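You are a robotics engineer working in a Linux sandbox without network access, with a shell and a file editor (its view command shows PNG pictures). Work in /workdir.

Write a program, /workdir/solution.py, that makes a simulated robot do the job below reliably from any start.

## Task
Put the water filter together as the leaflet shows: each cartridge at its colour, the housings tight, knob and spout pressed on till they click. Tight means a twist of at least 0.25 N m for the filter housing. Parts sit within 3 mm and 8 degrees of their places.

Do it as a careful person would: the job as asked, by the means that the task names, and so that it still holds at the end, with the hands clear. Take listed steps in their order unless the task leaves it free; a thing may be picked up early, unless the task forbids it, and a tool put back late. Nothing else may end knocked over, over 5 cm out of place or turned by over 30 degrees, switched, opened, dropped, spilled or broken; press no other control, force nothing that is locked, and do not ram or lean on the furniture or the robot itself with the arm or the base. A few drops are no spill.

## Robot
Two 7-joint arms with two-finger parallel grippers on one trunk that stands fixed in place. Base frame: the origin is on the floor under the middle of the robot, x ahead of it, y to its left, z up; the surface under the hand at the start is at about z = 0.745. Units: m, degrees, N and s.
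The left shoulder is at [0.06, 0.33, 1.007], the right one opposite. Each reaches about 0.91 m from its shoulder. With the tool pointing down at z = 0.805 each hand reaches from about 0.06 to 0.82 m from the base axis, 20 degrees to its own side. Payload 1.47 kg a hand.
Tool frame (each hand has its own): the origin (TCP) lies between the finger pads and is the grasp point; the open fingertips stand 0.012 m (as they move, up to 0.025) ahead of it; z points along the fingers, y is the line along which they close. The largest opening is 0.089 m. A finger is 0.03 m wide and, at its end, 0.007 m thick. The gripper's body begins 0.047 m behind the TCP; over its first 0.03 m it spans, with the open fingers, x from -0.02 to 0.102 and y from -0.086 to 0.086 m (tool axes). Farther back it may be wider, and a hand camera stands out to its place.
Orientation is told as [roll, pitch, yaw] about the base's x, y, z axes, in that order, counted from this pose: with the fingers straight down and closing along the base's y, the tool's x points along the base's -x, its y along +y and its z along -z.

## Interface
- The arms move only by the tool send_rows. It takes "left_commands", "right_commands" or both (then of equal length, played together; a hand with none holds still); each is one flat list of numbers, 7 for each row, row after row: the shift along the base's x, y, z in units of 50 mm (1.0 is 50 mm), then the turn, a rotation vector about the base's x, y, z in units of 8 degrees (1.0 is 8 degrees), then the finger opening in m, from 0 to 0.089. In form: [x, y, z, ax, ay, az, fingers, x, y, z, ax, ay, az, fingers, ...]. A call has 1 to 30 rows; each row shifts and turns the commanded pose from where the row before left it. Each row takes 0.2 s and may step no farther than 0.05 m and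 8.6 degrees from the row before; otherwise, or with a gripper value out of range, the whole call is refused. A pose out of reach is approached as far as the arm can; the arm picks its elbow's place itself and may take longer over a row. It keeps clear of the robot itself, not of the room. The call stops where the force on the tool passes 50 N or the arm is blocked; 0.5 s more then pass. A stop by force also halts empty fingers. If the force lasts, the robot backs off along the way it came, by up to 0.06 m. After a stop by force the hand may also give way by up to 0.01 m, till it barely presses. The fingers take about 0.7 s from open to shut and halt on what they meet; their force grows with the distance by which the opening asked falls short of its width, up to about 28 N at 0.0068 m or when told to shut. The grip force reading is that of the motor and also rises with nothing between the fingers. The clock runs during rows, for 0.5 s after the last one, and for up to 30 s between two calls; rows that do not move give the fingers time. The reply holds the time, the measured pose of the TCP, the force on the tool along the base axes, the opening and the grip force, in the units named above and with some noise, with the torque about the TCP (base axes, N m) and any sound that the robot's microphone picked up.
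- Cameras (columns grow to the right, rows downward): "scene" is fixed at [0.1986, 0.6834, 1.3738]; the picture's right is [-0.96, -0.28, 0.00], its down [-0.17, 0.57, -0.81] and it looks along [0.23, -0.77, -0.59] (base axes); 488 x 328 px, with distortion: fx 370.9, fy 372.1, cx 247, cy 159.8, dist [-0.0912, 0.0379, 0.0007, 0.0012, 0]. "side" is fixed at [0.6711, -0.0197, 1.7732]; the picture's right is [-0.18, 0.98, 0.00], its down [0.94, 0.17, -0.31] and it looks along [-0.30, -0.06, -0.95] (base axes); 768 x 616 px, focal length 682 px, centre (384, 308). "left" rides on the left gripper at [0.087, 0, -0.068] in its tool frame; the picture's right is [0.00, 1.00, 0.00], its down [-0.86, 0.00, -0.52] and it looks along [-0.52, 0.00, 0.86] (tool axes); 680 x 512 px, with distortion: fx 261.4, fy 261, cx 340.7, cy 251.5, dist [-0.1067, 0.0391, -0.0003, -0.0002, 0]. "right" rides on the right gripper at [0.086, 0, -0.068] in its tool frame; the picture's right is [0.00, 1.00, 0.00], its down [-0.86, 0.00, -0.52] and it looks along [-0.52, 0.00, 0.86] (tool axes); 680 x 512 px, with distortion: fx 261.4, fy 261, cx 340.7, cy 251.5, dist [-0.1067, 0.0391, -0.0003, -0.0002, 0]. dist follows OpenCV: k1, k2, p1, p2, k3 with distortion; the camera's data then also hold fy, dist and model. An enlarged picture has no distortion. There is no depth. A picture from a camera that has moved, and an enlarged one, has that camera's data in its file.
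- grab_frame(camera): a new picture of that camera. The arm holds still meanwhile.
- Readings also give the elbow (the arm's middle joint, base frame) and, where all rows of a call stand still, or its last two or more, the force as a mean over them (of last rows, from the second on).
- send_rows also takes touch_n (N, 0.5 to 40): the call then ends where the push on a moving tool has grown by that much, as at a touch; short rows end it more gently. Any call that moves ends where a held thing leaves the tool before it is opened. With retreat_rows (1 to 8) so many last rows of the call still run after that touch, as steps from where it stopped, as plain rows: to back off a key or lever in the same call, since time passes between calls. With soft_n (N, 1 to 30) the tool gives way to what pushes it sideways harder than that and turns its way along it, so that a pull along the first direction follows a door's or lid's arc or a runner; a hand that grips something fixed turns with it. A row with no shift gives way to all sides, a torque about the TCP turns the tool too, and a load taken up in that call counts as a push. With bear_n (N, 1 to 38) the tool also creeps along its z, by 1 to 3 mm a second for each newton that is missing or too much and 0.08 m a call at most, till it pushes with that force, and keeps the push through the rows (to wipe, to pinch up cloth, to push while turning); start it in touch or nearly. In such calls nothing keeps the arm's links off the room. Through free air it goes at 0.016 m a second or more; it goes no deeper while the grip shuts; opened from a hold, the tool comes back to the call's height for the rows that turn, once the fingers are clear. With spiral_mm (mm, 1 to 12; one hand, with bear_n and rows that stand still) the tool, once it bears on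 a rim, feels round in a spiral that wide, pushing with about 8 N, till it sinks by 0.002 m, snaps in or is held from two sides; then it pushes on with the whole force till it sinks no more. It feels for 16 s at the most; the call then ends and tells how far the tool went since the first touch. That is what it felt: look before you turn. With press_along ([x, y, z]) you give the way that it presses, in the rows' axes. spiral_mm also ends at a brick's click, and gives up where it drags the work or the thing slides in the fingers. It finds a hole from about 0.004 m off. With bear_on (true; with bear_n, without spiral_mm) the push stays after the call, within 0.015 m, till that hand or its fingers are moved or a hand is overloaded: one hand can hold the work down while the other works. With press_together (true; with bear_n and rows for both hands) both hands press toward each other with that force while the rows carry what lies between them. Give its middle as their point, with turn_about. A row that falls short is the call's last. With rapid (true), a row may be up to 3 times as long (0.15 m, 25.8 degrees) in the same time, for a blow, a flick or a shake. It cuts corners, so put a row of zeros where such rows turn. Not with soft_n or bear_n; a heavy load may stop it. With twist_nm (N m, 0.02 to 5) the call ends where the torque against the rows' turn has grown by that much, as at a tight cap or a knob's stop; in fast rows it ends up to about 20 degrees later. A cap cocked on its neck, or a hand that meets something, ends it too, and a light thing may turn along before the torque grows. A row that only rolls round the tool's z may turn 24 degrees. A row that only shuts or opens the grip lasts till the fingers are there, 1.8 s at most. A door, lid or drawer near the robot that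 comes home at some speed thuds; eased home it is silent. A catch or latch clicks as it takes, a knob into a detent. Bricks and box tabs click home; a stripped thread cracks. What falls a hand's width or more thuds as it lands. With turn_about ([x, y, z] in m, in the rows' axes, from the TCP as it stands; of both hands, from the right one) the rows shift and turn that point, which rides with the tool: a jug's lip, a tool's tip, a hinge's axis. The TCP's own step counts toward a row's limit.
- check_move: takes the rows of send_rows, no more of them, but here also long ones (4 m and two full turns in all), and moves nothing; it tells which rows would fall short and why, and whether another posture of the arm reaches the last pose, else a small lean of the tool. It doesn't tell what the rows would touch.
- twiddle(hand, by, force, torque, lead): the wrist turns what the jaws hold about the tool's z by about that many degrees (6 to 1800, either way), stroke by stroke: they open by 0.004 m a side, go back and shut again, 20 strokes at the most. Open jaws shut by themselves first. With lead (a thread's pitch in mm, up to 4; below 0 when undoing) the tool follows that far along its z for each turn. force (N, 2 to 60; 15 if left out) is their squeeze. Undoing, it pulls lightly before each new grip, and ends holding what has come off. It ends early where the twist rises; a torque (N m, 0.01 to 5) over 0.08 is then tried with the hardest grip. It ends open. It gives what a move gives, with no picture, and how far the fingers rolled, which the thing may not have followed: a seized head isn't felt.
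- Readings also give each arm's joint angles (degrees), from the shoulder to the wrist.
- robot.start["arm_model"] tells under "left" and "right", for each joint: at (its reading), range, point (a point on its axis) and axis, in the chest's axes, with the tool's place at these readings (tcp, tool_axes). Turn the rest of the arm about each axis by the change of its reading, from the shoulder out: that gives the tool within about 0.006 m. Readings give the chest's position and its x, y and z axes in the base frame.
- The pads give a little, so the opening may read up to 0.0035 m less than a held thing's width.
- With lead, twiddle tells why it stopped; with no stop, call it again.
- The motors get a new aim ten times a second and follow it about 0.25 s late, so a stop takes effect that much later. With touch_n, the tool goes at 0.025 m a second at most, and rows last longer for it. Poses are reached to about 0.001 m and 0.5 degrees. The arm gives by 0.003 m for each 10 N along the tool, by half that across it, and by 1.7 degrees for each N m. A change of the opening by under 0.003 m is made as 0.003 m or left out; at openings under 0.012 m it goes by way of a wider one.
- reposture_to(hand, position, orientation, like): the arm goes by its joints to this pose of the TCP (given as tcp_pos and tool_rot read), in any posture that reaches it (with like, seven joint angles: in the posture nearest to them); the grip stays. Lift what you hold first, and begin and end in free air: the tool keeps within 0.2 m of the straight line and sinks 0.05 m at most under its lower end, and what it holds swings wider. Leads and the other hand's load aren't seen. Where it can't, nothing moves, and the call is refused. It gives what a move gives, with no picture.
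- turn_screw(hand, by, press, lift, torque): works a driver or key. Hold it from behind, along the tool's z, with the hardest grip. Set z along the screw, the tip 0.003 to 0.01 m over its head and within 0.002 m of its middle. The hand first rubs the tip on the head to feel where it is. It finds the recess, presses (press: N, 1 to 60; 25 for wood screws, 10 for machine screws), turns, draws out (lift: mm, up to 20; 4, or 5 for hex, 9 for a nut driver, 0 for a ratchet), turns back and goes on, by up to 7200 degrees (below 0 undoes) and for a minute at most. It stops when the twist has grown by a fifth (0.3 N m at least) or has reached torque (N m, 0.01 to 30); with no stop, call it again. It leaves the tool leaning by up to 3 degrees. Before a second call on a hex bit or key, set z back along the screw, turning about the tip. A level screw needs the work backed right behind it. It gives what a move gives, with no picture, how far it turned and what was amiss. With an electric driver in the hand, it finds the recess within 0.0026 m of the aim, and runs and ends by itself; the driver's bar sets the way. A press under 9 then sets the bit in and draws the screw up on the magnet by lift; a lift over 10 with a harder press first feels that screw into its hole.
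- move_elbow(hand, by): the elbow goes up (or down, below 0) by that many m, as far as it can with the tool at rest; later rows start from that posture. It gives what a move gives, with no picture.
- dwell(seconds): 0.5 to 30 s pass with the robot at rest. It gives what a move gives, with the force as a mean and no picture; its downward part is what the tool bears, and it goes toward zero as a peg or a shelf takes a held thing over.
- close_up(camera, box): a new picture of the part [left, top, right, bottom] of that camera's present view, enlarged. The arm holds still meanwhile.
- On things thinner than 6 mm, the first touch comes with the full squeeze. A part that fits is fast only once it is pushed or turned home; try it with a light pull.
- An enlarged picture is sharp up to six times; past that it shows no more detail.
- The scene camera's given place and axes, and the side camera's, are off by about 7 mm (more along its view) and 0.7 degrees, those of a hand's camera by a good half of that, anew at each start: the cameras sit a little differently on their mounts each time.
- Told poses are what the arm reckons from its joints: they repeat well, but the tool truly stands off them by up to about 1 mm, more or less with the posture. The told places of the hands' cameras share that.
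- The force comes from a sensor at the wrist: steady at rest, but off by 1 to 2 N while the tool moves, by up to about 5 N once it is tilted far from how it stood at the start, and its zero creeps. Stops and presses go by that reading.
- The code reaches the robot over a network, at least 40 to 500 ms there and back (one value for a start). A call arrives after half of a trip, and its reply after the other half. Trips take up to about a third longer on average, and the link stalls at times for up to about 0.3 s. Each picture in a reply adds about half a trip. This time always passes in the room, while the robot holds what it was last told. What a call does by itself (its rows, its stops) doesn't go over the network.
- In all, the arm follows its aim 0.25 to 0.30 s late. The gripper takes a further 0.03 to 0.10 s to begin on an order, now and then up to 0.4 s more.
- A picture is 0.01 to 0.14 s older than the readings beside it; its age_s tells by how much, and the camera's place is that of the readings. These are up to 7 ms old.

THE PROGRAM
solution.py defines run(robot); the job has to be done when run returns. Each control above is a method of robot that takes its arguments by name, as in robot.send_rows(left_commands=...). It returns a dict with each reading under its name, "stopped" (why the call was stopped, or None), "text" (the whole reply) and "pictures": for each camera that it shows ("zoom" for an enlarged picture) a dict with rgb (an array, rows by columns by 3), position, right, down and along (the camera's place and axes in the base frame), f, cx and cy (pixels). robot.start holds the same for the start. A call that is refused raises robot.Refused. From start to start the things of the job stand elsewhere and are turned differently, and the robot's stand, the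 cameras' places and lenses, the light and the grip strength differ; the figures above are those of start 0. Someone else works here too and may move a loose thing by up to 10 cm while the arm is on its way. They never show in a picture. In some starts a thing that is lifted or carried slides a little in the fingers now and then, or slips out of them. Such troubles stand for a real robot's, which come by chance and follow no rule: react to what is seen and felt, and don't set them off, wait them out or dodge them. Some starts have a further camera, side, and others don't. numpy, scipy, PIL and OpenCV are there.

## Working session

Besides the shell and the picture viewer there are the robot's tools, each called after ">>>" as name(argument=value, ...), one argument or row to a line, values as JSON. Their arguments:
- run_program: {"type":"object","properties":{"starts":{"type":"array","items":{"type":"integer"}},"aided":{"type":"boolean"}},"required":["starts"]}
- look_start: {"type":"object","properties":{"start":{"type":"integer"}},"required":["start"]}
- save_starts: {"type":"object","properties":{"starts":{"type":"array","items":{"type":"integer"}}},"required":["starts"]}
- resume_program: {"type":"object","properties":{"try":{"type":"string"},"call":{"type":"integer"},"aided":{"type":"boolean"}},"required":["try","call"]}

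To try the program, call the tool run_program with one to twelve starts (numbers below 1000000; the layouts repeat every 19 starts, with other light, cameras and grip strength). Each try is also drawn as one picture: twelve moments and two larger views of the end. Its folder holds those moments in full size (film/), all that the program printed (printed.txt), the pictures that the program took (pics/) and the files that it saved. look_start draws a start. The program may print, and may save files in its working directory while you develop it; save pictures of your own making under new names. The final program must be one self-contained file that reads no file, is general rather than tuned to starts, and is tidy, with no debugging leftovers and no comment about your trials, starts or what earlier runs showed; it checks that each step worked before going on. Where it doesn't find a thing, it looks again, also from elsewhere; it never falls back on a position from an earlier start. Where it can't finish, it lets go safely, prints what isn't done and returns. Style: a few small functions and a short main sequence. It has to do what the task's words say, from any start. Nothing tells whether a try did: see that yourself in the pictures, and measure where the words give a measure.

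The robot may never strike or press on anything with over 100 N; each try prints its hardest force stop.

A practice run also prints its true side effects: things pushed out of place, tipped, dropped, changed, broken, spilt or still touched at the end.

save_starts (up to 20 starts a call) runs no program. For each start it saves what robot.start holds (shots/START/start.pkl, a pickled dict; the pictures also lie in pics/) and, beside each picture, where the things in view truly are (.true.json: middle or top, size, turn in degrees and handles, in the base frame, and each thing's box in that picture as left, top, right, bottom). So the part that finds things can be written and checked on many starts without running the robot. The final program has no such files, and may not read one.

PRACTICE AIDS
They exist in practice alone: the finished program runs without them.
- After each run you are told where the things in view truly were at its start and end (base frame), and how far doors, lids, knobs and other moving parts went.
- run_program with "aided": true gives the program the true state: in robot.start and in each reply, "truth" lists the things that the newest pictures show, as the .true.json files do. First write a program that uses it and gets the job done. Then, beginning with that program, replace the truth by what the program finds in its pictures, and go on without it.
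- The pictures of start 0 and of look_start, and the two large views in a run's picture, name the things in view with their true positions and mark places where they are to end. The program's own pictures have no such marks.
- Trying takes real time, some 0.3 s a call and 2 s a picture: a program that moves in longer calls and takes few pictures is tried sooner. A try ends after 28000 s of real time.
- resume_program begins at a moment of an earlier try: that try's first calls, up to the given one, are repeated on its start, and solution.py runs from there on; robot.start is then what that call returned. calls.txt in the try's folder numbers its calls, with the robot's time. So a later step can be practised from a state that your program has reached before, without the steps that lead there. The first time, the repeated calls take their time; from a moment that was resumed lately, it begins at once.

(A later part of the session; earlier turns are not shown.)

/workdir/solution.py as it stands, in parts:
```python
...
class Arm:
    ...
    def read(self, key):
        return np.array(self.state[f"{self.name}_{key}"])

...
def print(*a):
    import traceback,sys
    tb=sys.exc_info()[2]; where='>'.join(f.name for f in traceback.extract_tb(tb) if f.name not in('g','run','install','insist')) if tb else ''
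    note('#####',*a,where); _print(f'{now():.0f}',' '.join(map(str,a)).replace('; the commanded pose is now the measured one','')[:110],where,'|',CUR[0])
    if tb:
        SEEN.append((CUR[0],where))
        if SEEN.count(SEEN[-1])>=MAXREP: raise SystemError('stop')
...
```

```bash
cd /workdir; cat src/*.py > solution.py; python -c "import solution"; wc -l solution.py; awk 'length>128' solution.py; python - <<'E'
import ast,re
s=open('solution.py').read(); t=ast.parse(s)
names=set()
for n in ast.walk(t):
    if isinstance(n,(ast.FunctionDef,ast.ClassDef)): names.add(n.name)
    if isinstance(n,ast.Name) and isinstance(n.ctx,ast.Store): names.add(n.id)
    if isinstance(n,ast.Attribute) and isinstance(n.ctx,ast.Store): names.add(n.attr)
    if isinstance(n,ast.arg): names.add(n.arg)
    if isinstance(n,ast.alias): names.add(n.asname or n.name)
print('once:',[n for n in names if len(re.findall(r'\b'+n+r'\b',s))<2])
for f in ast.walk(t):
    if isinstance(f,ast.FunctionDef):
        st={n.id for n in ast.walk(f) if isinstance(n,ast.Name) and isinstance(n.ctx,ast.Store)}|{a.arg for a in f.args.args}
        ld={n.id for n in ast.walk(f) if isinstance(n,ast.Name) and isinstance(n.ctx,ast.Load)}
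        u=st-ld-{'_','self'}
        if u: print('unused in',f.name,u)
print(re.findall(r'.*(?:open\(|pickle|truth|trial|debug|sleep).*',s))
E
cat src/c_view.py src/d_shape.py src/e_parts.py
```

```text
1384 solution.py
once: ['run', '__matmul__', '__call__', '__add__']
[]
# ---------------------------------------------------------------- pictures

def grid(*spans, step):
    """Points that fill a box, given as one (low, high) span for each axis."""
    ticks = [np.linspace(low, high, int(np.ceil((high - low) / step - 1e-6)) + 1) for low, high in spans]
    return np.stack(np.meshgrid(*ticks, indexing="ij"), -1).reshape(-1, len(spans))


# log(red / green), log(blue / green) and log(green), each less the table's
COLOURS = dict(table=(0, 0, 0), white=(0.16, 0.08, 0.2), grey=(0.15, 0.09, -0.45), black=(0.11, 0.1, -1.25),
               red=(0.8, 0.06, -0.6), orange=(0.48, -0.26, -0.35), tan=(0.29, -0.18, 0), brown=(0.34, 0.02, -0.8),
               blue=(-0.33, 0.58, -0.55), green=(-0.4, -0.21, -0.25), glass=(-0.05, 0.18, -0.4))


class View:
    """A picture from a hand camera, with the state that the hand was in."""

    def __init__(self, arm, picture):
        self.arm, self.tool, self.opening = arm, arm.pose, float(arm.read("opening"))
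        self.focal = np.array([picture["f"], picture.get("fy", picture["f"])])
        self.centre, self.radial = np.array([picture["cx"], picture["cy"]]), picture.get("dist", (0, 0))[:2]
        rgb = picture["rgb"].astype(np.float32)
        self.size = np.array(rgb.shape[1::-1])
        self.image = cv2.GaussianBlur(np.log(rgb + 4 + 0.15 * np.median(rgb)), (0, 0), 0.9)

    @property
    def camera(self):
        return self.tool @ self.arm.mount

    def project(self, points):
        local = self.camera.inverse()(points)
        flat = np.clip(local[..., :2] / np.maximum(local[..., 2:], 1e-3), -3, 3)
        square = (flat ** 2).sum(-1, keepdims=True)
        return flat * (1 + self.radial[0] * square + self.radial[1] * square ** 2) * self.focal + self.centre

    def sees(self, points):
        """Which points lie in the picture and not behind the gripper."""
        pixels, eye, margin = self.project(points), self.arm.mount.p, self.arm.doubt
        seen = np.all((pixels > 4) & (pixels < self.size - 5), -1)
        way = self.tool.inverse()(points) - eye
        for x in (0.015, -0.015):
            share = (x - eye[0]) / np.minimum(way[..., 0], -1e-6)
            out = np.abs(eye[1] + share * way[..., 1]) - self.opening / 2
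            back = fingertip(self.opening) - eye[2] - share * way[..., 2]
            finger = (back > -margin) & (out > -margin) & (out < 0.009 + 0.55 * back + margin)
            seen &= (share > 1) | ~(finger | (back > fingertip(self.opening) + 0.040))
        return seen

    @staticmethod
    def sample(image, pixels):
        return cv2.remap(image, pixels.astype(np.float32), None, cv2.INTER_LINEAR, borderMode=cv2.BORDER_REPLICATE)

    @cached_property
    def shares(self):
        """For each named colour, a picture of how well the pixels match it."""
        tint = self.image @ np.float32([[1, 0, 0], [-1, -1, 1], [0, 1, 0]])
        cloth = grid((0.3, 0.85), (-0.45, 0.5), (TABLE, TABLE), step=0.007)
        cloth = self.sample(tint, self.project(cloth[self.sees(cloth)])[None])[0]
        pallor = cloth[:, 0] + cloth[:, 1]
        tint = tint - np.median(cloth[pallor < np.percentile(pallor, 5) + 0.1], 0)
        odds = np.array([-(((tint - np.float32(colour)) / np.float32([0.08, 0.08, 0.45])) ** 2).sum(-1)
                         for colour in COLOURS.values()])
        odds = np.exp(odds - odds.max(0))
        return dict(zip(COLOURS, odds / odds.sum(0)))

    def edges(self, points, tangents, reach):
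        """Looks for edges within `reach` across an outline; gives their pixels, their normals and which were found."""
        pixels = self.project(points)
        normals = unit(self.project(points + 1e-4 * tangents) - pixels)[:, ::-1] * [1, -1]
        scale = self.focal[0] / np.median(self.camera.inverse()(points)[:, 2])
        width = max(2, round(reach * scale))
        steps = np.arange(-width - 2, width + 3)
        lines = pixels[:, None] + steps[:, None] * normals[:, None]
        profile = sum(self.sample(self.image, lines + side * normals[:, None, ::-1] * [1, -1]) for side in (-2, 0, 2))
        slope = np.linalg.norm(profile[:, 2:] - profile[:, :-2], axis=-1) / 3
        before, peak, after = slope[:, :-2], slope[:, 1:-1], slope[:, 2:]
        worth = np.sqrt(peak) * (peak > before) * (peak >= after) * (peak > 0.06) / (1 + (steps[2:-2] / width) ** 2)
        best = np.arange(len(points)), worth.argmax(1)
        offset = steps[2:-2][best[1]] + (after - before)[best] / (2 * np.abs(2 * peak - before - after)[best] + 1e-6)
        return pixels + offset[:, None] * normals, normals / scale, worth[best] > 0


# ---------------------------------------------------------------- shapes

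def circle(radius, z, x=0.0, y=0.0, start=0.0, end=2 * np.pi):
    angles = np.linspace(start, end, int(24 + 1500 * radius))
    return np.c_[x + radius * np.cos(angles), y + radius * np.sin(angles), z + 0 * angles]


def stroke(*corners, step=0.003):
    """Points along a line through these corners."""
    pieces = [np.linspace(a, b, int(np.linalg.norm(np.subtract(a, b)) / step) + 1, endpoint=False)
              for a, b in zip(corners, corners[1:])]
    return np.vstack(pieces + [corners[-1]])


def rectangle(x, y, z):
    return [stroke((x[i], y[0], z), (x[i], y[1], z)) for i in (0, 1)] + \
           [stroke((x[0], y[i], z), (x[1], y[i], z)) for i in (0, 1)]


def rod(radius, low, high, x=0.0, y=0.0):
    """An upright cylinder, as its two ends and its radius."""
    return x, y, low, x, y, high, radius


def hidden(points, eye, rods):
    """Which points lie behind one of the rods."""
    axes, lengths = unit(rods[:, 3:6] - rods[:, :3]), np.linalg.norm(rods[:, 3:6] - rods[:, :3], axis=1)
    start, way = points[:, None] - rods[:, :3], (eye - points)[:, None]
    height, climb = (start * axes).sum(-1), (way * axes).sum(-1) + 1e-9
    first, last = np.clip(np.sort([(3e-4 - height) / climb, (lengths - 3e-4 - height) / climb], 0), 0, 1)
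    start, way = start - height[..., None] * axes, way - climb[..., None] * axes
    nearest = np.clip(-(start * way).sum(-1) / (way * way).sum(-1), first, last)
    return np.any((first < last) & (np.linalg.norm(start + nearest[..., None] * way, axis=-1) < rods[:, 6] - 3e-4), 1)


def covered(points, eye, deck):
    """Which points lie beside a block and behind it; its top is this rectangle at height zero."""
    crossing = points + (eye - points) * points[:, 2:] / (points[:, 2:] - eye[2])
    low, high = np.transpose(deck)
    inside, through = (np.all((low < place[:, :2]) & (place[:, :2] < high), 1) for place in (points, crossing))
    return (points[:, 2] < 0) & through & ~inside


class Shape:
    """A kind of thing, with the ways it rests and its tilts after a fall.

    It is made of rods, sharp edges (lines), rounded top rims (brims) and maybe a flat top (deck).
    """
    round = True                                       # its turn about its own axis does not matter
    berth = 0.0                                        # the extra room that the hands leave round it
    levels = TABLE, TABLE + 0.011, TABLE + 0.030       # it may rest on the table, the rings' rest or the manifold

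    def __init__(self, name, rods, lines, rests, tilts=(), brims=(), deck=None):
        self.name, self.rods, self.lines, self.rests = name, np.array(rods), lines, rests
        self.brims, self.deck = brims, deck
        self.length = self.rods[:, 5].max()
        self.tumbles = [Pose(R=euler(yaw, tilt)) @ Pose((0, 0, -self.length / 2))
                        for tilt in tilts for yaw in range(0, 360, 18 if tilt % 180 else 360)]

    def foot(self, pose):
        """The height of the lowest point at this pose."""
        return pose(np.vstack(self.lines))[:, 2].min()

    @cached_property
    def cloud(self):
        """Points that fill the rods and their berth."""
        ends, radius = self.rods[:, :6].reshape(-1, 3), self.rods[:, 6].max() + self.berth
        points = grid(*np.c_[ends.min(0) - radius, ends.max(0) + radius], step=0.003)
        return points[hidden(points, points + 1e-6, self.rods + [0, 0, -0.001, 0, 0, 0.001, 0.001 + self.berth])]

    def outline(self, eye):
        """Points and tangents of the edges and of the rods' contours, as seen from `eye`."""
        lines, facing = list(self.lines), np.arctan2(eye[1], eye[0])
        for radius, z in self.brims:      # seen from above, only the far side of a rounded rim makes an edge
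            near = np.arccos(min(1, radius / np.hypot(*eye[:2]))) * (eye[2] > z)
            lines.append(circle(radius, z, start=facing + near, end=facing - near + 2 * np.pi))
        for a, b, radius in zip(self.rods[:, :3], self.rods[:, 3:6], self.rods[:, 6]):
            across = np.cross(unit(b - a), eye - a)
            sine = min(1, radius / np.linalg.norm(across))
            toward, across = np.cross(unit(across), unit(b - a)) * sine, unit(across) * np.sqrt(1 - sine ** 2)
            if sine < 0.8 and np.linalg.norm(b - a) > 0.005:
                lines += [stroke(a, b) + radius * (toward + side * across) for side in (1, -1)]
        return np.vstack([(line[1:] + line[:-1]) / 2 for line in lines]), \
            unit(np.vstack([np.diff(line, axis=0) for line in lines]))


class Crook(Shape):
    """A top-heavy shape that reaches out to one side, and has a stand of its own."""
    round, berth = False, 0.007
    levels = TABLE, TABLE + 0.010, TABLE + 0.030

    def outline(self, eye):
        """The outline with more points the farther out they lie, since those tell the heading."""
        points, tangents = super().outline(eye)
        chosen = np.repeat(np.arange(len(points)), np.maximum(1, points[:, 0] / 0.012).astype(int))[::2]
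        return points[chosen], tangents[chosen]


class Thing:
    """A shape at a pose."""

    def __init__(self, shape, pose):
        self.shape, self.pose, self.support = shape, pose, 0.9      # the support that a good view should give

    @property
    def rods(self):
        rods = self.shape.rods
        return np.c_[self.pose(rods[:, :3]), self.pose(rods[:, 3:6]), rods[:, 6]]

    @property
    def middle(self):
        return self.pose((0, 0, self.shape.length / 2))

    def is_at(self, pose):
        askew = np.linalg.norm(self.pose.R - pose.R, axis=0)[2 * self.shape.round:].max()
        return askew < 0.1 and np.linalg.norm(self.pose.p - pose.p) < 0.0045

    def match(self, view, reach, others=()):
        """Pairs the visible outline with edges in a picture; a list that is empty if too little is in sight."""
        points, tangents = self.shape.outline(self.pose.inverse()(view.camera.p))
        rods = np.vstack([thing.rods for thing in (self, *others)])
        seen = view.sees(self.pose(points)) & ~hidden(self.pose(points), view.camera.p, rods)
        for thing in others:
            if thing.shape.deck:
                seen &= ~covered(*map(thing.pose.inverse(), (self.pose(points), view.camera.p)), thing.shape.deck)
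        if seen.sum() < 12:
            return []
        return [(view, points[seen], *view.edges(self.pose(points[seen]), tangents[seen] @ self.pose.R.T, reach))]

    def adjust(self, matches, frame, spread, tolerance):
        """Brings the outline onto the matched edges; gives the share of it that then lies on them.

        `spread` tells how far the thing may shift along and turn about the axes of `frame`;
        six more numbers tell the same for the camera on its mount.
        """
        if not matches:
            return 0.0
        arm, start, spread = matches[0][0].arm, frame.inverse() @ self.pose, np.r_[spread, np.zeros(6)][:12]
        mount, free = arm.mount, np.eye(12)[spread > 0] * spread

        def misses(steps):
            self.pose, arm.mount = frame.nudged((steps @ free)[:6]) @ start, mount.nudged((steps @ free)[6:])
            return np.concatenate([np.where(found, ((view.project(self.pose(points)) - pixels) * normals).sum(1), 1)
                                   for view, points, pixels, normals, found in matches]) / tolerance

        steps = np.zeros(len(free))
        for _ in range(5):
            miss = misses(steps)
            slopes = np.transpose([(misses(steps + 1e-3 * step) - miss) / 1e-3 for step in np.eye(len(free))])
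            weighted = 0.2 * slopes.T / (1 + miss ** 2)
            steps -= np.linalg.solve(weighted @ slopes + np.eye(len(free)), weighted @ miss + steps)
        return np.mean(np.abs(misses(steps)) < 2)

    def fit(self, views, frame, spread, reach=0.003, others=()):
        """Matches and adjusts from coarse to fine."""
        fine = max(0.0007, 2 * np.linalg.norm(views[0].camera.p - self.pose.p) / views[0].focal[0])
        for reach in np.geomspace(max(reach, fine), fine, 4):
            support = self.adjust(sum((self.match(view, reach, others) for view in views), []), frame, spread, reach / 4)
        return support

    def search(self, views, frame, spread, others=(), starts=(), swing=12):
        """Fits from several starting poses, then from other headings and, while the fit is poor, from jogs."""
        arm, mount = views[0].arm, views[0].arm.mount

        def attempt(pose, reach=0.004):
            self.pose = pose
            support = self.fit(views, frame, spread, reach, others)
            arm.mount = mount
            return support, self.pose

        guess = self.pose
        results = [attempt(pose) for pose in (guess, *starts)] + [attempt(guess, 0.0015)]
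        best, pose = max(results, key=itemgetter(0))
        if not self.shape.round:
            result = max((attempt(Pose(base.p, euler(yaw) @ base.R)) for base in {results[0][1], pose}
                          for yaw in range(-swing, swing + 1, 4)), key=itemgetter(0))
            best, pose = result if result[0] > best + 0.05 else (best, pose)
        for jog in np.random.default_rng(0).normal(size=(40, 6)) * spread[:6]:
            if best < 0.7 and (result := attempt(frame.nudged(jog) @ frame.inverse() @ pose))[0] > best + 0.06:
                best, pose = result
        self.pose = pose
        return best


# ---------------------------------------------------------------- the parts
# A mark is (colours, inside, outside): these colours show at the level points `inside`, and less at `outside`.
# A rest is (the shape's pose, the yaws to try, its marks about that pose's foot).

def disc(z, outer, inner=0.0):
    points = grid((-outer, outer), (-outer, outer), (z, z), step=0.001)
    return points[np.abs(np.hypot(points[:, 0], points[:, 1]) - (outer + inner) / 2) <= (outer - inner) / 2]


def blob(colours, z, radius, hole=0.0):
    return colours, disc(z, radius, hole), disc(z, radius + 0.006, radius)


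def patch(colours, z, x, y, rim=0.006):
    points = grid((x[0] - rim, x[1] + rim), (y[0] - rim, y[1] + rim), (z, z), step=rim / 4)
    inside = np.all((points[:, :2] >= (x[0], y[0])) & (points[:, :2] <= (x[1], y[1])), 1)
    return colours, points[inside], points[~inside]


def trail(colours, line, radius, z=0.0):
    points = grid(*np.c_[line.min(0) - 3 * radius, line.max(0) + 3 * radius][:2], (z, z), step=0.002)
    gap = cKDTree(line).query(points)[0]
    return colours, points[gap < radius], points[(radius < gap) & (gap < 2.5 * radius)]


def upright(z, *marks, yaws=(0,)):
    return Pose((0, 0, z)), yaws, marks


def lying(length, radius, *marks):
    return [(Pose((-length / 2, 0, TABLE + radius), euler(pitch=90)), range(yaw, yaw + 180, 6), marks) for yaw in (0, 180)]


def on_edge(colours, radius, tilt):
    hoop = circle(radius, 0) @ euler(pitch=tilt).T
    top = hoop[:, 2].max()
    return Pose((0, 0, TABLE + top + 0.002), euler(pitch=tilt)), range(0, 360, 15), \
        [trail(colours, hoop, 0.003, share * top) for share in (0.3, 0.9)]


def cartridge(name, side, top):
    return Shape(name, [rod(0.017, 0, 0.095)], [circle(radius, z) for radius in (0.017, 0.0079) for z in (0, 0.095)],
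                 [upright(TABLE, blob(top, 0.095, 0.017), blob(side, 0.05, 0.017), blob(side, 0.01, 0.017)),
                  lying(0.095, 0.017, patch(top, 0.003, (-0.047, 0.047), (-0.017, 0.017)))[0]])


PALE = "white grey"
BOSSES, KNOB_PIN, SPOUT_PIN = ((0, 0.085), (0, 0), (0, -0.085)), (-0.026, -0.163), (0.024, -0.163)
DECK = (-0.05, 0.05), (-0.195, 0.125)
POSTS = [(0.0195, 0, 0.0117, *boss) for boss in BOSSES] + [(0.006, 0.0117, 0.0282, *boss) for boss in BOSSES] + \
        [(0.004, 0, 0.0102, *KNOB_PIN), (0.005, 0, 0.014, *SPOUT_PIN)]
MANIFOLD = Shape(
    "manifold", [rod(*post) for post in POSTS],
    [circle(radius, top, x, y) for radius, _, top, x, y in POSTS] +
    [line for _, y in BOSSES for line in rectangle((-0.044, -0.030), (y - 0.025, y + 0.025), 0)],
    [upright(TABLE + 0.030, patch(PALE, 0, *DECK),
             ("blue glass", *(np.vstack([points + (*boss, 0) for boss in BOSSES]) for points in blob("", 0.024, 0.007)[1:])),
             yaws=range(-90, 90, 2))], deck=DECK)
RING = Shape("ring", [rod(0.0275, 0, 0.004)], [circle(0.0275, 0), circle(0.0275, 0.004), circle(0.0215, 0.004)],
             [upright(z, blob("red", 0.002, 0.0275, 0.0215), ("red", disc(0.002, 0.0275, 0.0215), disc(0.002, 0.018)))
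              for z in Shape.levels] + [on_edge("red", 0.0245, tilt) for tilt in (45, 75)], tilts=(0, 12, 24, 45, 65, 85))
CARTRIDGES = {"white": cartridge("sediment cartridge", PALE, PALE),
              "black": cartridge("carbon cartridge", "black", "black grey"),
              "orange": cartridge("ceramic cartridge", "orange", "orange tan")}
STOPPER = Shape("stopper", [rod(0.006, 0, 0.007), rod(0.0192, 0.007, 0.0097), rod(0.007, 0.0097, 0.0233)],
                [circle(0.006, 0.0005), circle(0.006, 0.007), circle(0.0192, 0.007), circle(0.0192, 0.0097),
                 circle(0.017, 0.0123), circle(0.007, 0.0123), circle(0.007, 0.0233)],
                [upright(z, blob("blue", 0.01, 0.019)) for z in Shape.levels[::2]], tilts=(0, 29, 135, 180))
HOUSING = Shape("housing", [rod(0.0272, 0, 0.0126), rod(0.0244, 0.0126, 0.1382)],
                [circle(0.0272, 0), circle(0.0272, 0.0126), circle(0.0245, 0.1226)],
                [upright(TABLE, blob(PALE, 0.138, 0.0245), blob("glass", 0.07, 0.024), blob("glass " + PALE, 0.008, 0.027)),
                 *lying(0.14, 0.026, patch("glass", 0, (-0.056, 0.05), (-0.023, 0.023)),
                        patch(PALE, 0.012, (0.052, 0.07), (-0.022, 0.022)),
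                        patch(PALE, 0.012, (-0.07, -0.058), (-0.024, 0.024)))], brims=[(0.0246, 0.1382)])
KNOB = Shape("knob", [rod(0.013, 0, 0.018)], [circle(0.0045, 0), circle(0.013, 0), circle(0.013, 0.018), circle(0.011, 0.02)],
             [upright(z, blob("green", 0.012, 0.013)) for z in Shape.levels[::2]], tilts=(0, 45, 90, 135, 180))
PIPE = [(0, 0, 0.025)] + [(0.03 - 0.03 * np.cos(a), 0, 0.124 + 0.03 * np.sin(a)) for a in np.linspace(0, np.pi, 9)] + \
       [(0.06, 0, 0.117)]
FLAT = [Pose((0, 0, 0), euler(roll=roll)) @ Pose((-0.02, 0, -0.077)) for roll in (90, -90)]
SPOUT = Crook("spout", [rod(0.0106, 0, 0.025)] + [(*a, *b, 0.006) for a, b in zip(PIPE, PIPE[1:])],
              [circle(0.0106, 0), circle(0.0106, 0.025), circle(0.006, 0.117, 0.06)],
              [(Pose((0, 0, TABLE + 0.010), euler(pitch=2)), range(yaw, yaw + 30, 3),
                [patch(PALE, -0.005, (-0.029, 0.056), (-0.033, 0.033))]) for yaw in range(0, 360, 30)] +
              [(pose + (TABLE + 0.007) * UP, range(0, 360, 4), [trail(PALE + " black", pose(stroke((0, 0, 0), *PIPE)), 0.006)])
               for pose in FLAT])
BOARD = [(0, -0.21, 0), (0.19, -0.21, 0.265), (0.19, 0.21, 0.265), (0, 0.21, 0)]
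LEAFLET = Shape("leaflet", [rod(0.001, 0, 0.001)], [stroke(BOARD[i - 1], BOARD[i], step=0.01) for i in (0, 1, 3)],
                [upright(TABLE, (PALE, grid((0, 0.14), (-0.21, 0.21), (0, 0), step=0.004), np.vstack(
                    [grid(x, y, (0, 0), step=0.004) for x, y in (((-0.012, 0), (-0.21, 0.21)), ((0, 0.02), (0.21, 0.25)),
                                                                 ((0, 0.02), (-0.25, -0.21)))])), yaws=range(-30, 30, 2))])


def plane(views, colours, xs, ys, z):
    """A map of how much these colours show at a level plane, as a mean over the views."""
    points = np.dstack(np.meshgrid(xs, ys, z, indexing="ij"))
    seen = [view.sees(points) for view in views]
    shares = [view.sample(sum(view.shares[name] for name in colours.split()), view.project(points)) for view in views]
    return np.float32(np.sum(np.multiply(seen, shares), 0) / np.maximum(np.sum(seen, 0), 1))


def scan(views, shape, low, high, step, count=1, apart=0.025):
    """The best matches of a shape's marks between two corners, as (score, thing), best first."""
    found = []
    for rest, yaws, marks in shape.rests:
        rim = int(max(np.hypot(*points[:, :2].T).max() for _, _, points in marks) / step) + 2
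        xs, ys = (np.arange(low[i] - rim * step, high[i] + rim * step, step) for i in (0, 1))
        scores, bins = 1, (np.arange(-rim, rim + 2) - 0.5) * step
        for colours, *sides in marks:
            picture = plane(views, colours, xs, ys, rest.p[2] + sides[0][0, 2])
            kernels = [np.subtract(*(np.histogram2d(*(side @ euler(yaw).T)[:, :2].T, bins)[0] / len(side) for side in sides))
                       for yaw in yaws]
            scores *= np.clip([cv2.filter2D(picture, -1, kernel)[rim:-rim, rim:-rim] for kernel in kernels], 0.01, 1)
        best = scores.max(0) ** (1 / len(marks))
        for _ in range(count):
            i, j = np.unravel_index(best.argmax(), best.shape)
            pose = Pose((xs[i + rim], ys[j + rim], 0), euler(yaws[scores[:, i, j].argmax()])) @ rest
            found.append((best[i, j], Thing(shape, pose)))
            cv2.circle(best, (j, i), int(apart / step), -1, -1)
    return sorted(found, key=lambda pair: -pair[0])
```

```bash
cd /workdir; cp solution.py dev/final_071.py; md5sum solution.py
```

```text
07873056c911327fed26b79d9ed437c5  solution.py
```

>>> run_program(
  starts=[124,125,126,130,131,133,138,139,141,147],
)

```text
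start 124: the program ran to its end; ended at 1554 s after 604 calls; force stops 0; side effects: none; picture: runs/071_start124/film.png
truly, at the start (base frame, m): seal ring middle [0.354, 0.027, 0.758], turned -3.0 degrees; sediment cartridge middle [0.559, 0.171, 0.792], turned -115.0 degrees; cartridge stopper middle [0.467, 0.145, 0.757], turned -101.0 degrees; seal ring middle [0.35, -0.06, 0.758], turned -3.0 degrees; carbon cartridge middle [0.45, 0.303, 0.792], turned -42.0 degrees; cartridge stopper middle [0.597, 0.03, 0.757], turned 61.0 degrees; seal ring middle [0.345, -0.147, 0.758], turned -3.0 degrees; ceramic cartridge middle [0.583, 0.101, 0.792], turned -100.0 degrees; cartridge stopper middle [0.471, 0.215, 0.757], turned -85.0 degrees; filter housing middle [0.7, -0.341, 0.771], turned -146.0 degrees; filter housing middle [0.528, -0.405, 0.771], turned -140.0 degrees; filter housing middle [0.505, -0.268, 0.771], turned -57.0 degrees; swan spout middle [0.584, -0.183, 0.835], turned -93.0 degrees; tap knob middle [0.325, -0.23, 0.755], turned -4.0 degrees; seal rest middle [0.35, -0.06, 0.75], turned -93.0 degrees; spout stand middle [0.584, -0.168, 0.759], turned -93.0 degrees
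truly, at the end (base frame, m): seal ring middle [0.475, 0.07, 0.777], turned 9.0 degrees; sediment cartridge middle [0.475, 0.07, 0.834], turned -115.0 degrees; cartridge stopper middle [0.476, -0.1, 0.888], turned -131.0 degrees; seal ring middle [0.475, -0.015, 0.777], turned 0.0 degrees; carbon cartridge middle [0.475, -0.015, 0.834], turned -83.0 degrees; cartridge stopper middle [0.475, 0.07, 0.887], turned 61.0 degrees; seal ring middle [0.475, -0.1, 0.777], turned -13.0 degrees; ceramic cartridge middle [0.475, -0.1, 0.834], turned -130.0 degrees; cartridge stopper middle [0.475, -0.015, 0.887], turned -105.0 degrees; filter housing middle [0.475, 0.07, 0.85], turned 166.0 degrees; filter housing middle [0.475, -0.015, 0.85], turned 137.0 degrees; filter housing middle [0.475, -0.1, 0.85], turned 178.0 degrees; swan spout middle [0.499, -0.206, 0.854], turned -89.0 degrees; tap knob middle [0.449, -0.178, 0.785], turned -134.0 degrees; spout stand middle [0.584, -0.168, 0.759], turned -93.0 degrees; ribbed roller middle [0.355, 0.41, 0.765], turned -90.0 degrees

start 125: the program ran to its end; ended at 1631 s after 631 calls; force stops 0; side effects: none; picture: runs/071_start125/film.png
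truly, at the start (base frame, m): seal ring middle [0.474, 0.055, 0.758], turned 3.0 degrees; sediment cartridge middle [0.659, 0.269, 0.792], turned 165.0 degrees; cartridge stopper middle [0.72, 0.042, 0.757], turned -178.0 degrees; seal ring middle [0.479, -0.031, 0.758], turned 3.0 degrees; carbon cartridge middle [0.602, 0.304, 0.792], turned 103.0 degrees; cartridge stopper middle [0.558, 0.212, 0.757], turned 75.0 degrees; seal ring middle [0.485, -0.118, 0.758], turned 3.0 degrees; ceramic cartridge middle [0.687, 0.133, 0.792], turned -121.0 degrees; cartridge stopper middle [0.703, -0.069, 0.757], turned 83.0 degrees; filter housing middle [0.721, -0.389, 0.771], turned -7.0 degrees; filter housing middle [0.592, -0.387, 0.815], turned -24.0 degrees; filter housing middle [0.595, -0.281, 0.771], turned 87.0 degrees; swan spout middle [0.726, -0.191, 0.835], turned -123.0 degrees; tap knob middle [0.488, -0.223, 0.755], turned -72.0 degrees; seal rest middle [0.479, -0.031, 0.75], turned -87.0 degrees; ribbed roller middle [0.455, 0.41, 0.765], turned -90.0 degrees
truly, at the end (base frame, m): seal ring middle [0.575, 0.07, 0.777], turned 5.0 degrees; sediment cartridge middle [0.575, 0.07, 0.835], turned 144.0 degrees; cartridge stopper middle [0.575, -0.1, 0.886], turned 163.0 degrees; seal ring middle [0.575, -0.015, 0.777], turned -9.0 degrees; carbon cartridge middle [0.575, -0.015, 0.834], turned 73.0 degrees; cartridge stopper middle [0.575, 0.069, 0.887], turned 54.0 degrees; seal ring middle [0.575, -0.1, 0.777], turned 4.0 degrees; ceramic cartridge middle [0.575, -0.1, 0.834], turned -141.0 degrees; cartridge stopper middle [0.576, -0.014, 0.888], turned 93.0 degrees; filter housing middle [0.575, -0.1, 0.85], turned 42.0 degrees; filter housing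 middle [0.575, 0.07, 0.85], turned 23.0 degrees; filter housing middle [0.575, -0.015, 0.85], turned 57.0 degrees; swan spout middle [0.6, -0.206, 0.854], turned -88.0 degrees; tap knob middle [0.549, -0.178, 0.785], turned 158.0 degrees; spout stand middle [0.734, -0.178, 0.759], turned -123.0 degrees; seal rest middle [0.479, -0.032, 0.75], turned -87.0 degrees

start 126: the program ran to its end; ended at 1713 s after 665 calls; force stops 0; side effects: none; picture: runs/071_start126/film.png
truly, at the start (base frame, m): seal ring middle [0.462, 0.033, 0.758], turned -8.0 degrees; sediment cartridge middle [0.737, 0.091, 0.792], turned 54.0 degrees; cartridge stopper middle [0.462, 0.121, 0.757], turned -8.0 degrees; seal ring middle [0.45, -0.053, 0.758], turned -8.0 degrees; carbon cartridge middle [0.667, 0.185, 0.792], turned -106.0 degrees; cartridge stopper middle [0.496, 0.189, 0.757], turned -38.0 degrees; seal ring middle [0.438, -0.14, 0.758], turned -8.0 degrees; ceramic cartridge middle [0.567, 0.166, 0.792], turned -93.0 degrees; cartridge stopper middle [0.69, 0.329, 0.757], turned -65.0 degrees; filter housing middle [0.651, -0.247, 0.815], turned 9.0 degrees; filter housing middle [0.66, -0.377, 0.771], turned -138.0 degrees; filter housing middle [0.494, -0.363, 0.771], turned -16.0 degrees; swan spout middle [0.727, -0.065, 0.835], turned -68.0 degrees; tap knob middle [0.41, -0.28, 0.755], turned -139.0 degrees; seal rest middle [0.45, -0.053, 0.75], turned -98.0 degrees
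truly, at the end (base frame, m): seal ring middle [0.575, 0.07, 0.777], turned -4.0 degrees; sediment cartridge middle [0.575, 0.07, 0.834], turned 52.0 degrees; cartridge stopper middle [0.575, -0.015, 0.888], turned -33.0 degrees; seal ring middle [0.575, -0.015, 0.777], turned -15.0 degrees; carbon cartridge middle [0.575, -0.015, 0.834], turned -127.0 degrees; cartridge stopper middle [0.576, -0.1, 0.887], turned -65.0 degrees; seal ring middle [0.575, -0.099, 0.777], turned -17.0 degrees; ceramic cartridge middle [0.575, -0.1, 0.834], turned -104.0 degrees; cartridge stopper middle [0.575, 0.07, 0.886], turned -87.0 degrees; filter housing middle [0.575, 0.07, 0.85], turned 41.0 degrees; filter housing middle [0.575, -0.015, 0.85], turned 69.0 degrees; filter housing middle [0.575, -0.1, 0.85], turned 43.0 degrees; swan spout middle [0.599, -0.206, 0.854], turned -90.0 degrees; tap knob middle [0.549, -0.178, 0.785], turned 111.0 degrees; seal rest middle [0.45, -0.054, 0.75], turned -98.0 degrees; spout stand middle [0.72, -0.051, 0.759], turned -67.0 degrees
Trouble with the stopper: it is not where it was

start 130: the program ran to its end; ended at 1552 s after 687 calls; force stops 0; side effects: none; picture: runs/071_start130/film.png
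truly, at the start (base frame, m): seal ring middle [0.451, 0.047, 0.758], turned 7.0 degrees; sediment cartridge middle [0.645, 0.106, 0.792], turned -78.0 degrees; cartridge stopper middle [0.682, 0.027, 0.757], turned 168.0 degrees; seal ring middle [0.462, -0.039, 0.758], turned 7.0 degrees; carbon cartridge middle [0.639, 0.195, 0.792], turned 31.0 degrees; cartridge stopper middle [0.462, 0.229, 0.757], turned 116.0 degrees; seal ring middle [0.473, -0.125, 0.758], turned 7.0 degrees; ceramic cartridge middle [0.562, 0.158, 0.792], turned 153.0 degrees; cartridge stopper middle [0.689, -0.069, 0.757], turned -16.0 degrees; filter housing middle [0.728, -0.349, 0.771], turned 97.0 degrees; filter housing middle [0.554, -0.433, 0.771], turned 51.0 degrees; filter housing middle [0.562, -0.316, 0.771], turned 90.0 degrees; swan spout middle [0.741, -0.173, 0.835], turned -65.0 degrees; tap knob middle [0.469, -0.215, 0.755], turned -76.0 degrees; seal rest middle [0.462, -0.039, 0.75], turned -83.0 degrees; ribbed roller middle [0.455, 0.36, 0.765], turned -90.0 degrees
truly, at the end (base frame, m): seal ring middle [0.575, 0.021, 0.777], turned 14.0 degrees; sediment cartridge middle [0.575, 0.02, 0.834], turned -88.0 degrees; cartridge stopper middle [0.575, -0.15, 0.887], turned -151.0 degrees; seal ring middle [0.575, -0.064, 0.777], turned -3.0 degrees; carbon cartridge middle [0.575, -0.065, 0.834], turned 4.0 degrees; cartridge stopper middle [0.575, 0.02, 0.887], turned 96.0 degrees; seal ring middle [0.575, -0.149, 0.777], turned -1.0 degrees; ceramic cartridge middle [0.575, -0.15, 0.834], turned -45.0 degrees; cartridge stopper middle [0.576, -0.065, 0.888], turned -67.0 degrees; filter housing middle [0.575, -0.065, 0.85], turned 69.0 degrees; filter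 housing middle [0.575, 0.02, 0.85], turned 176.0 degrees; filter housing middle [0.575, -0.15, 0.85], turned 16.0 degrees; swan spout middle [0.599, -0.256, 0.854], turned -89.0 degrees; tap knob middle [0.549, -0.228, 0.785], turned -139.0 degrees; spout stand middle [0.735, -0.159, 0.759], turned -65.0 degrees; seal rest middle [0.461, -0.039, 0.75], turned -83.0 degrees
Trouble with the ceramic cartridge: stopped in row 5 (right hand): the held thing left the tool; the commanded pose is now the measured one

start 131: the program ran to its end; ended at 1423 s after 548 calls; force stops 0; side effects: none; picture: runs/071_start131/film.png
truly, at the start (base frame, m): seal ring middle [0.332, 0.021, 0.758], turned 5.0 degrees; sediment cartridge middle [0.426, 0.111, 0.792], turned 154.0 degrees; cartridge stopper middle [0.558, -0.135, 0.757], turned 156.0 degrees; seal ring middle [0.34, -0.066, 0.758], turned 5.0 degrees; carbon cartridge middle [0.523, 0.276, 0.792], turned -30.0 degrees; cartridge stopper middle [0.41, 0.192, 0.757], turned 128.0 degrees; seal ring middle [0.348, -0.153, 0.758], turned 5.0 degrees; ceramic cartridge middle [0.338, 0.111, 0.792], turned 156.0 degrees; cartridge stopper middle [0.563, 0.02, 0.757], turned 32.0 degrees; filter housing middle [0.666, -0.358, 0.771], turned 90.0 degrees; filter housing middle [0.502, -0.439, 0.771], turned 45.0 degrees; filter housing middle [0.435, -0.298, 0.771], turned -74.0 degrees; swan spout middle [0.55, -0.24, 0.835], turned -90.0 degrees; tap knob middle [0.327, -0.314, 0.755], turned 19.0 degrees; spout stand middle [0.55, -0.225, 0.759], turned -90.0 degrees; leaflet middle [0.718, -0.063, 0.878], turned -86.0 degrees
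truly, at the end (base frame, m): seal ring middle [0.425, -0.15, 0.777], turned -80.0 degrees; sediment cartridge middle [0.425, 0.02, 0.834], turned 145.0 degrees; cartridge stopper middle [0.426, -0.15, 0.886], turned -114.0 degrees; seal ring middle [0.425, 0.02, 0.777], turned 0.0 degrees; carbon cartridge middle [0.425, -0.065, 0.834], turned -69.0 degrees; cartridge stopper middle [0.425, 0.02, 0.887], turned 108.0 degrees; seal ring middle [0.425, -0.064, 0.777], turned -49.0 degrees; ceramic cartridge middle [0.425, -0.15, 0.834], turned 126.0 degrees; cartridge stopper middle [0.426, -0.065, 0.887], turned 32.0 degrees; filter housing middle [0.425, 0.02, 0.85], turned 167.0 degrees; filter housing middle [0.425, -0.065, 0.85], turned 155.0 degrees; filter housing middle [0.425, -0.15, 0.85], turned 177.0 degrees; swan spout middle [0.449, -0.256, 0.854], turned -90.0 degrees; tap knob middle [0.399, -0.228, 0.785], turned -92.0 degrees; spout stand middle [0.55, -0.225, 0.759], turned -90.0 degrees; ribbed roller middle [0.305, 0.36, 0.765], turned -90.0 degrees

start 133: the program ran to its end; ended at 1858 s after 693 calls; force stops 0; side effects: none; picture: runs/071_start133/film.png
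truly, at the start (base frame, m): seal ring middle [0.332, -0.007, 0.758], turned -2.0 degrees; sediment cartridge middle [0.528, 0.166, 0.792], turned 140.0 degrees; cartridge stopper middle [0.542, -0.041, 0.757], turned 111.0 degrees; seal ring middle [0.33, -0.094, 0.758], turned -2.0 degrees; carbon cartridge middle [0.619, 0.256, 0.792], turned 172.0 degrees; cartridge stopper middle [0.647, 0.167, 0.757], turned 6.0 degrees; seal ring middle [0.327, -0.181, 0.758], turned -2.0 degrees; ceramic cartridge middle [0.348, 0.191, 0.792], turned 145.0 degrees; cartridge stopper middle [0.417, 0.276, 0.757], turned 171.0 degrees; filter housing middle [0.542, -0.284, 0.815], turned 3.0 degrees; filter housing middle [0.441, -0.25, 0.815], turned 0.0 degrees; filter housing middle [0.395, -0.377, 0.771], turned 115.0 degrees; swan spout middle [0.52, -0.178, 0.835], turned -94.0 degrees; tap knob middle [0.307, -0.28, 0.755], turned -72.0 degrees; seal rest middle [0.33, -0.094, 0.75], turned -92.0 degrees; spout stand middle [0.521, -0.163, 0.759], turned -94.0 degrees
truly, at the end (base frame, m): seal ring middle [0.097, 0.133, 0.073], turned 125.0 degrees; sediment cartridge middle [0.528, 0.166, 0.792], turned 140.0 degrees; cartridge stopper middle [0.542, -0.041, 0.757], turned 111.0 degrees; seal ring middle [0.425, 0.07, 0.777], turned 6.0 degrees; carbon cartridge middle [0.619, 0.256, 0.792], turned 172.0 degrees; cartridge stopper middle [0.647, 0.167, 0.757], turned 6.0 degrees; seal ring middle [0.425, -0.014, 0.777], turned 7.0 degrees; ceramic cartridge middle [0.348, 0.191, 0.792], turned 145.0 degrees; cartridge stopper middle [0.417, 0.276, 0.757], turned 171.0 degrees; filter housing middle [0.542, -0.284, 0.815], turned 3.0 degrees; filter housing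 middle [0.441, -0.25, 0.815], turned 0.0 degrees; filter housing middle [0.395, -0.377, 0.771], turned 115.0 degrees; swan spout middle [0.52, -0.178, 0.835], turned -94.0 degrees; tap knob middle [0.307, -0.28, 0.755], turned -72.0 degrees; ribbed roller middle [0.395, 0.485, 0.765], turned -90.0 degrees; brown studded roller middle [0.315, 0.485, 0.76], turned -90.0 degrees
Trouble with the ring: stopped in row 4 (right hand): the held thing left the tool; the commanded pose is now the measured one
Trouble with the ring: it is not in sight
Trouble with the ring: it is not in sight
Trouble with the ring: it is not in sight
Trouble with the ring: it is not in sight
Trouble with the ring: it is not in sight
Trouble with the ring: it is not in sight
Trouble with the ring: it is not in sight
Not done: the ring and all that comes after it

start 138: the program ran to its end; ended at 1567 s after 688 calls; force stops 0; side effects: none; picture: runs/071_start138/film.png
truly, at the start (base frame, m): seal ring middle [0.341, 0.051, 0.758], turned 19.0 degrees; sediment cartridge middle [0.602, 0.136, 0.792], turned 79.0 degrees; cartridge stopper middle [0.608, 0.239, 0.757], turned 65.0 degrees; seal ring middle [0.369, -0.031, 0.758], turned 19.0 degrees; carbon cartridge middle [0.54, 0.163, 0.792], turned -7.0 degrees; cartridge stopper middle [0.394, 0.214, 0.757], turned 147.0 degrees; seal ring middle [0.398, -0.113, 0.758], turned 19.0 degrees; ceramic cartridge middle [0.616, -0.028, 0.792], turned 103.0 degrees; cartridge stopper middle [0.339, 0.14, 0.757], turned -175.0 degrees; filter housing middle [0.597, -0.331, 0.771], turned 75.0 degrees; filter housing middle [0.424, -0.428, 0.771], turned 75.0 degrees; filter housing middle [0.48, -0.305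, 0.815], turned 0.0 degrees; swan spout middle [0.63, -0.185, 0.835], turned -96.0 degrees; tap knob middle [0.391, -0.286, 0.755], turned -24.0 degrees; seal rest middle [0.369, -0.031, 0.75], turned -71.0 degrees; ribbed roller middle [0.355, 0.36, 0.765], turned -90.0 degrees
truly, at the end (base frame, m): seal ring middle [0.475, 0.02, 0.777], turned -10.0 degrees; sediment cartridge middle [0.475, 0.02, 0.834], turned 59.0 degrees; cartridge stopper middle [0.476, -0.15, 0.888], turned -109.0 degrees; seal ring middle [0.475, -0.065, 0.777], turned -6.0 degrees; carbon cartridge middle [0.475, -0.065, 0.834], turned -27.0 degrees; cartridge stopper middle [0.475, -0.065, 0.887], turned 117.0 degrees; seal ring middle [0.475, -0.151, 0.777], turned -36.0 degrees; ceramic cartridge middle [0.475, -0.15, 0.834], turned 103.0 degrees; cartridge stopper middle [0.475, 0.02, 0.887], turned 165.0 degrees; filter housing middle [0.475, -0.15, 0.85], turned 70.0 degrees; filter housing middle [0.475, -0.065, 0.85], turned 156.0 degrees; filter housing middle [0.475, 0.02, 0.85], turned 35.0 degrees; swan spout middle [0.499, -0.256, 0.854], turned -90.0 degrees; tap knob middle [0.449, -0.228, 0.785], turned -145.0 degrees; spout stand middle [0.631, -0.169, 0.759], turned -96.0 degrees; ribbed roller middle [0.355, 0.36, 0.765], turned -90.0 degrees
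Trouble with the stopper: stopped in row 2 (left hand): the held thing left the tool; the commanded pose is now the measured one

start 139: the program ran to its end; ended at 1396 s after 581 calls; force stops 0; side effects: none; picture: runs/071_start139/film.png
truly, at the start (base frame, m): seal ring middle [0.389, 0.089, 0.758], turned -2.0 degrees; sediment cartridge middle [0.67, 0.104, 0.792], turned 178.0 degrees; cartridge stopper middle [0.389, 0.269, 0.757], turned -85.0 degrees; seal ring middle [0.386, 0.002, 0.758], turned -2.0 degrees; carbon cartridge middle [0.622, 0.207, 0.792], turned -94.0 degrees; cartridge stopper middle [0.541, 0.347, 0.757], turned 72.0 degrees; seal ring middle [0.383, -0.085, 0.758], turned -2.0 degrees; ceramic cartridge middle [0.523, 0.241, 0.792], turned -120.0 degrees; cartridge stopper middle [0.424, 0.203, 0.757], turned -93.0 degrees; filter housing middle [0.696, -0.31, 0.771], turned -25.0 degrees; filter housing middle [0.433, -0.335, 0.771], turned 119.0 degrees; filter housing middle [0.571, -0.263, 0.815], turned 24.0 degrees; swan spout middle [0.606, -0.099, 0.835], turned -90.0 degrees; tap knob middle [0.461, -0.154, 0.755], turned -104.0 degrees; seal rest middle [0.386, 0.002, 0.75], turned -92.0 degrees; spout stand middle [0.607, -0.084, 0.759], turned -90.0 degrees
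truly, at the end (base frame, m): seal ring middle [0.525, -0.049, 0.777], turned -15.0 degrees; sediment cartridge middle [0.525, 0.12, 0.834], turned 177.0 degrees; cartridge stopper middle [0.525, 0.12, 0.886], turned -96.0 degrees; seal ring middle [0.525, 0.034, 0.777], turned -9.0 degrees; carbon cartridge middle [0.525, 0.035, 0.834], turned -114.0 degrees; cartridge stopper middle [0.525, 0.035, 0.887], turned 42.0 degrees; seal ring middle [0.525, 0.12, 0.777], turned 25.0 degrees; ceramic cartridge middle [0.525, -0.05, 0.834], turned -166.0 degrees; cartridge stopper middle [0.525, -0.05, 0.887], turned -123.0 degrees; filter housing middle [0.525, -0.05, 0.85], turned 147.0 degrees; filter housing middle [0.525, 0.035, 0.85], turned 147.0 degrees; filter housing middle [0.525, 0.12, 0.85], turned 52.0 degrees; swan spout middle [0.549, -0.156, 0.854], turned -89.0 degrees; tap knob middle [0.499, -0.128, 0.785], turned 157.0 degrees; spout stand middle [0.606, -0.084, 0.759], turned -90.0 degrees; ribbed roller middle [0.405, 0.46, 0.765], turned -90.0 degrees

start 141: the program ran to its end; ended at 1598 s after 675 calls; force stops 0; side effects: none; picture: runs/071_start141/film.png
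truly, at the start (base frame, m): seal ring middle [0.406, 0.135, 0.758], turned -5.0 degrees; sediment cartridge middle [0.666, 0.225, 0.792], turned 140.0 degrees; cartridge stopper middle [0.634, 0.155, 0.757], turned -107.0 degrees; seal ring middle [0.398, 0.049, 0.758], turned -5.0 degrees; carbon cartridge middle [0.554, 0.319, 0.792], turned -155.0 degrees; cartridge stopper middle [0.467, 0.268, 0.757], turned -94.0 degrees; seal ring middle [0.389, -0.038, 0.758], turned -5.0 degrees; ceramic cartridge middle [0.374, 0.264, 0.792], turned 18.0 degrees; cartridge stopper middle [0.617, 0.328, 0.757], turned -97.0 degrees; filter housing middle [0.687, -0.292, 0.771], turned 0.0 degrees; filter housing middle [0.555, -0.333, 0.771], turned 78.0 degrees; filter housing middle [0.501, -0.206, 0.771], turned -89.0 degrees; swan spout middle [0.636, -0.025, 0.835], turned -101.0 degrees; tap knob middle [0.395, -0.133, 0.755], turned -122.0 degrees; seal rest middle [0.398, 0.049, 0.75], turned -95.0 degrees; spout stand middle [0.639, -0.01, 0.759], turned -101.0 degrees
truly, at the end (base frame, m): seal ring middle [0.525, -0.049, 0.777], turned -31.0 degrees; sediment cartridge middle [0.525, 0.12, 0.834], turned 131.0 degrees; cartridge stopper middle [0.526, 0.12, 0.887], turned -107.0 degrees; seal ring middle [0.524, 0.12, 0.777], turned -7.0 degrees; carbon cartridge middle [0.525, 0.035, 0.834], turned 154.0 degrees; cartridge stopper middle [0.525, -0.05, 0.887], turned -129.0 degrees; seal ring middle [0.525, 0.035, 0.777], turned -7.0 degrees; ceramic cartridge middle [0.525, -0.05, 0.834], turned -12.0 degrees; cartridge stopper middle [0.525, 0.035, 0.887], turned -126.0 degrees; filter housing middle [0.525, 0.035, 0.85], turned 157.0 degrees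; filter housing middle [0.525, 0.12, 0.85], turned -173.0 degrees; filter housing middle [0.525, -0.05, 0.85], turned 178.0 degrees; swan spout middle [0.549, -0.156, 0.854], turned -90.0 degrees; tap knob middle [0.499, -0.128, 0.785], turned -122.0 degrees; spout stand middle [0.639, -0.009, 0.759], turned -101.0 degrees; ribbed roller middle [0.405, 0.46, 0.765], turned -90.0 degrees
Trouble with the stopper: it is not where it was

start 147: the program ran to its end; ended at 1802 s after 679 calls; force stops 0; side effects: none; picture: runs/071_start147/film.png
truly, at the start (base frame, m): seal ring middle [0.399, 0.067, 0.758], turned -1.0 degrees; sediment cartridge middle [0.652, 0.172, 0.792], turned -146.0 degrees; cartridge stopper middle [0.38, 0.375, 0.757], turned 149.0 degrees; seal ring middle [0.397, -0.02, 0.758], turned -1.0 degrees; carbon cartridge middle [0.459, 0.38, 0.792], turned -58.0 degrees; cartridge stopper middle [0.662, 0.284, 0.757], turned -114.0 degrees; seal ring middle [0.395, -0.107, 0.758], turned -1.0 degrees; ceramic cartridge middle [0.5, 0.271, 0.792], turned -146.0 degrees; cartridge stopper middle [0.667, 0.448, 0.757], turned 87.0 degrees; filter housing middle [0.709, -0.207, 0.771], turned -180.0 degrees; filter housing middle [0.538, -0.336, 0.771], turned 88.0 degrees; filter housing middle [0.551, -0.223, 0.771], turned 118.0 degrees; swan spout middle [0.648, 0.017, 0.835], turned -67.0 degrees; tap knob middle [0.474, -0.135, 0.755], turned 53.0 degrees; seal rest middle [0.397, -0.02, 0.75], turned -91.0 degrees; spout stand middle [0.643, 0.031, 0.759], turned -67.0 degrees
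truly, at the end (base frame, m): seal ring middle [0.525, 0.17, 0.777], turned 3.0 degrees; sediment cartridge middle [0.525, 0.17, 0.834], turned -148.0 degrees; cartridge stopper middle [0.526, 0.17, 0.887], turned 126.0 degrees; seal ring middle [0.525, 0.085, 0.777], turned -6.0 degrees; carbon cartridge middle [0.525, 0.085, 0.834], turned -100.0 degrees; cartridge stopper middle [0.525, 0.085, 0.888], turned -143.0 degrees; seal ring middle [0.525, 0.0, 0.777], turned -9.0 degrees; ceramic cartridge middle [0.525, 0.0, 0.834], turned -176.0 degrees; cartridge stopper middle [0.525, 0.0, 0.888], turned -83.0 degrees; filter housing middle [0.525, 0.085, 0.85], turned 159.0 degrees; filter housing middle [0.525, 0.0, 0.85], turned 178.0 degrees; filter housing middle [0.525, 0.17, 0.85], turned -174.0 degrees; swan spout middle [0.549, -0.106, 0.854], turned -90.0 degrees; tap knob middle [0.499, -0.078, 0.785], turned -30.0 degrees; seal rest middle [0.397, -0.019, 0.75], turned -91.0 degrees; spout stand middle [0.643, 0.03, 0.759], turned -67.0 degrees
Trouble with the knob: it does not sit in its place
```

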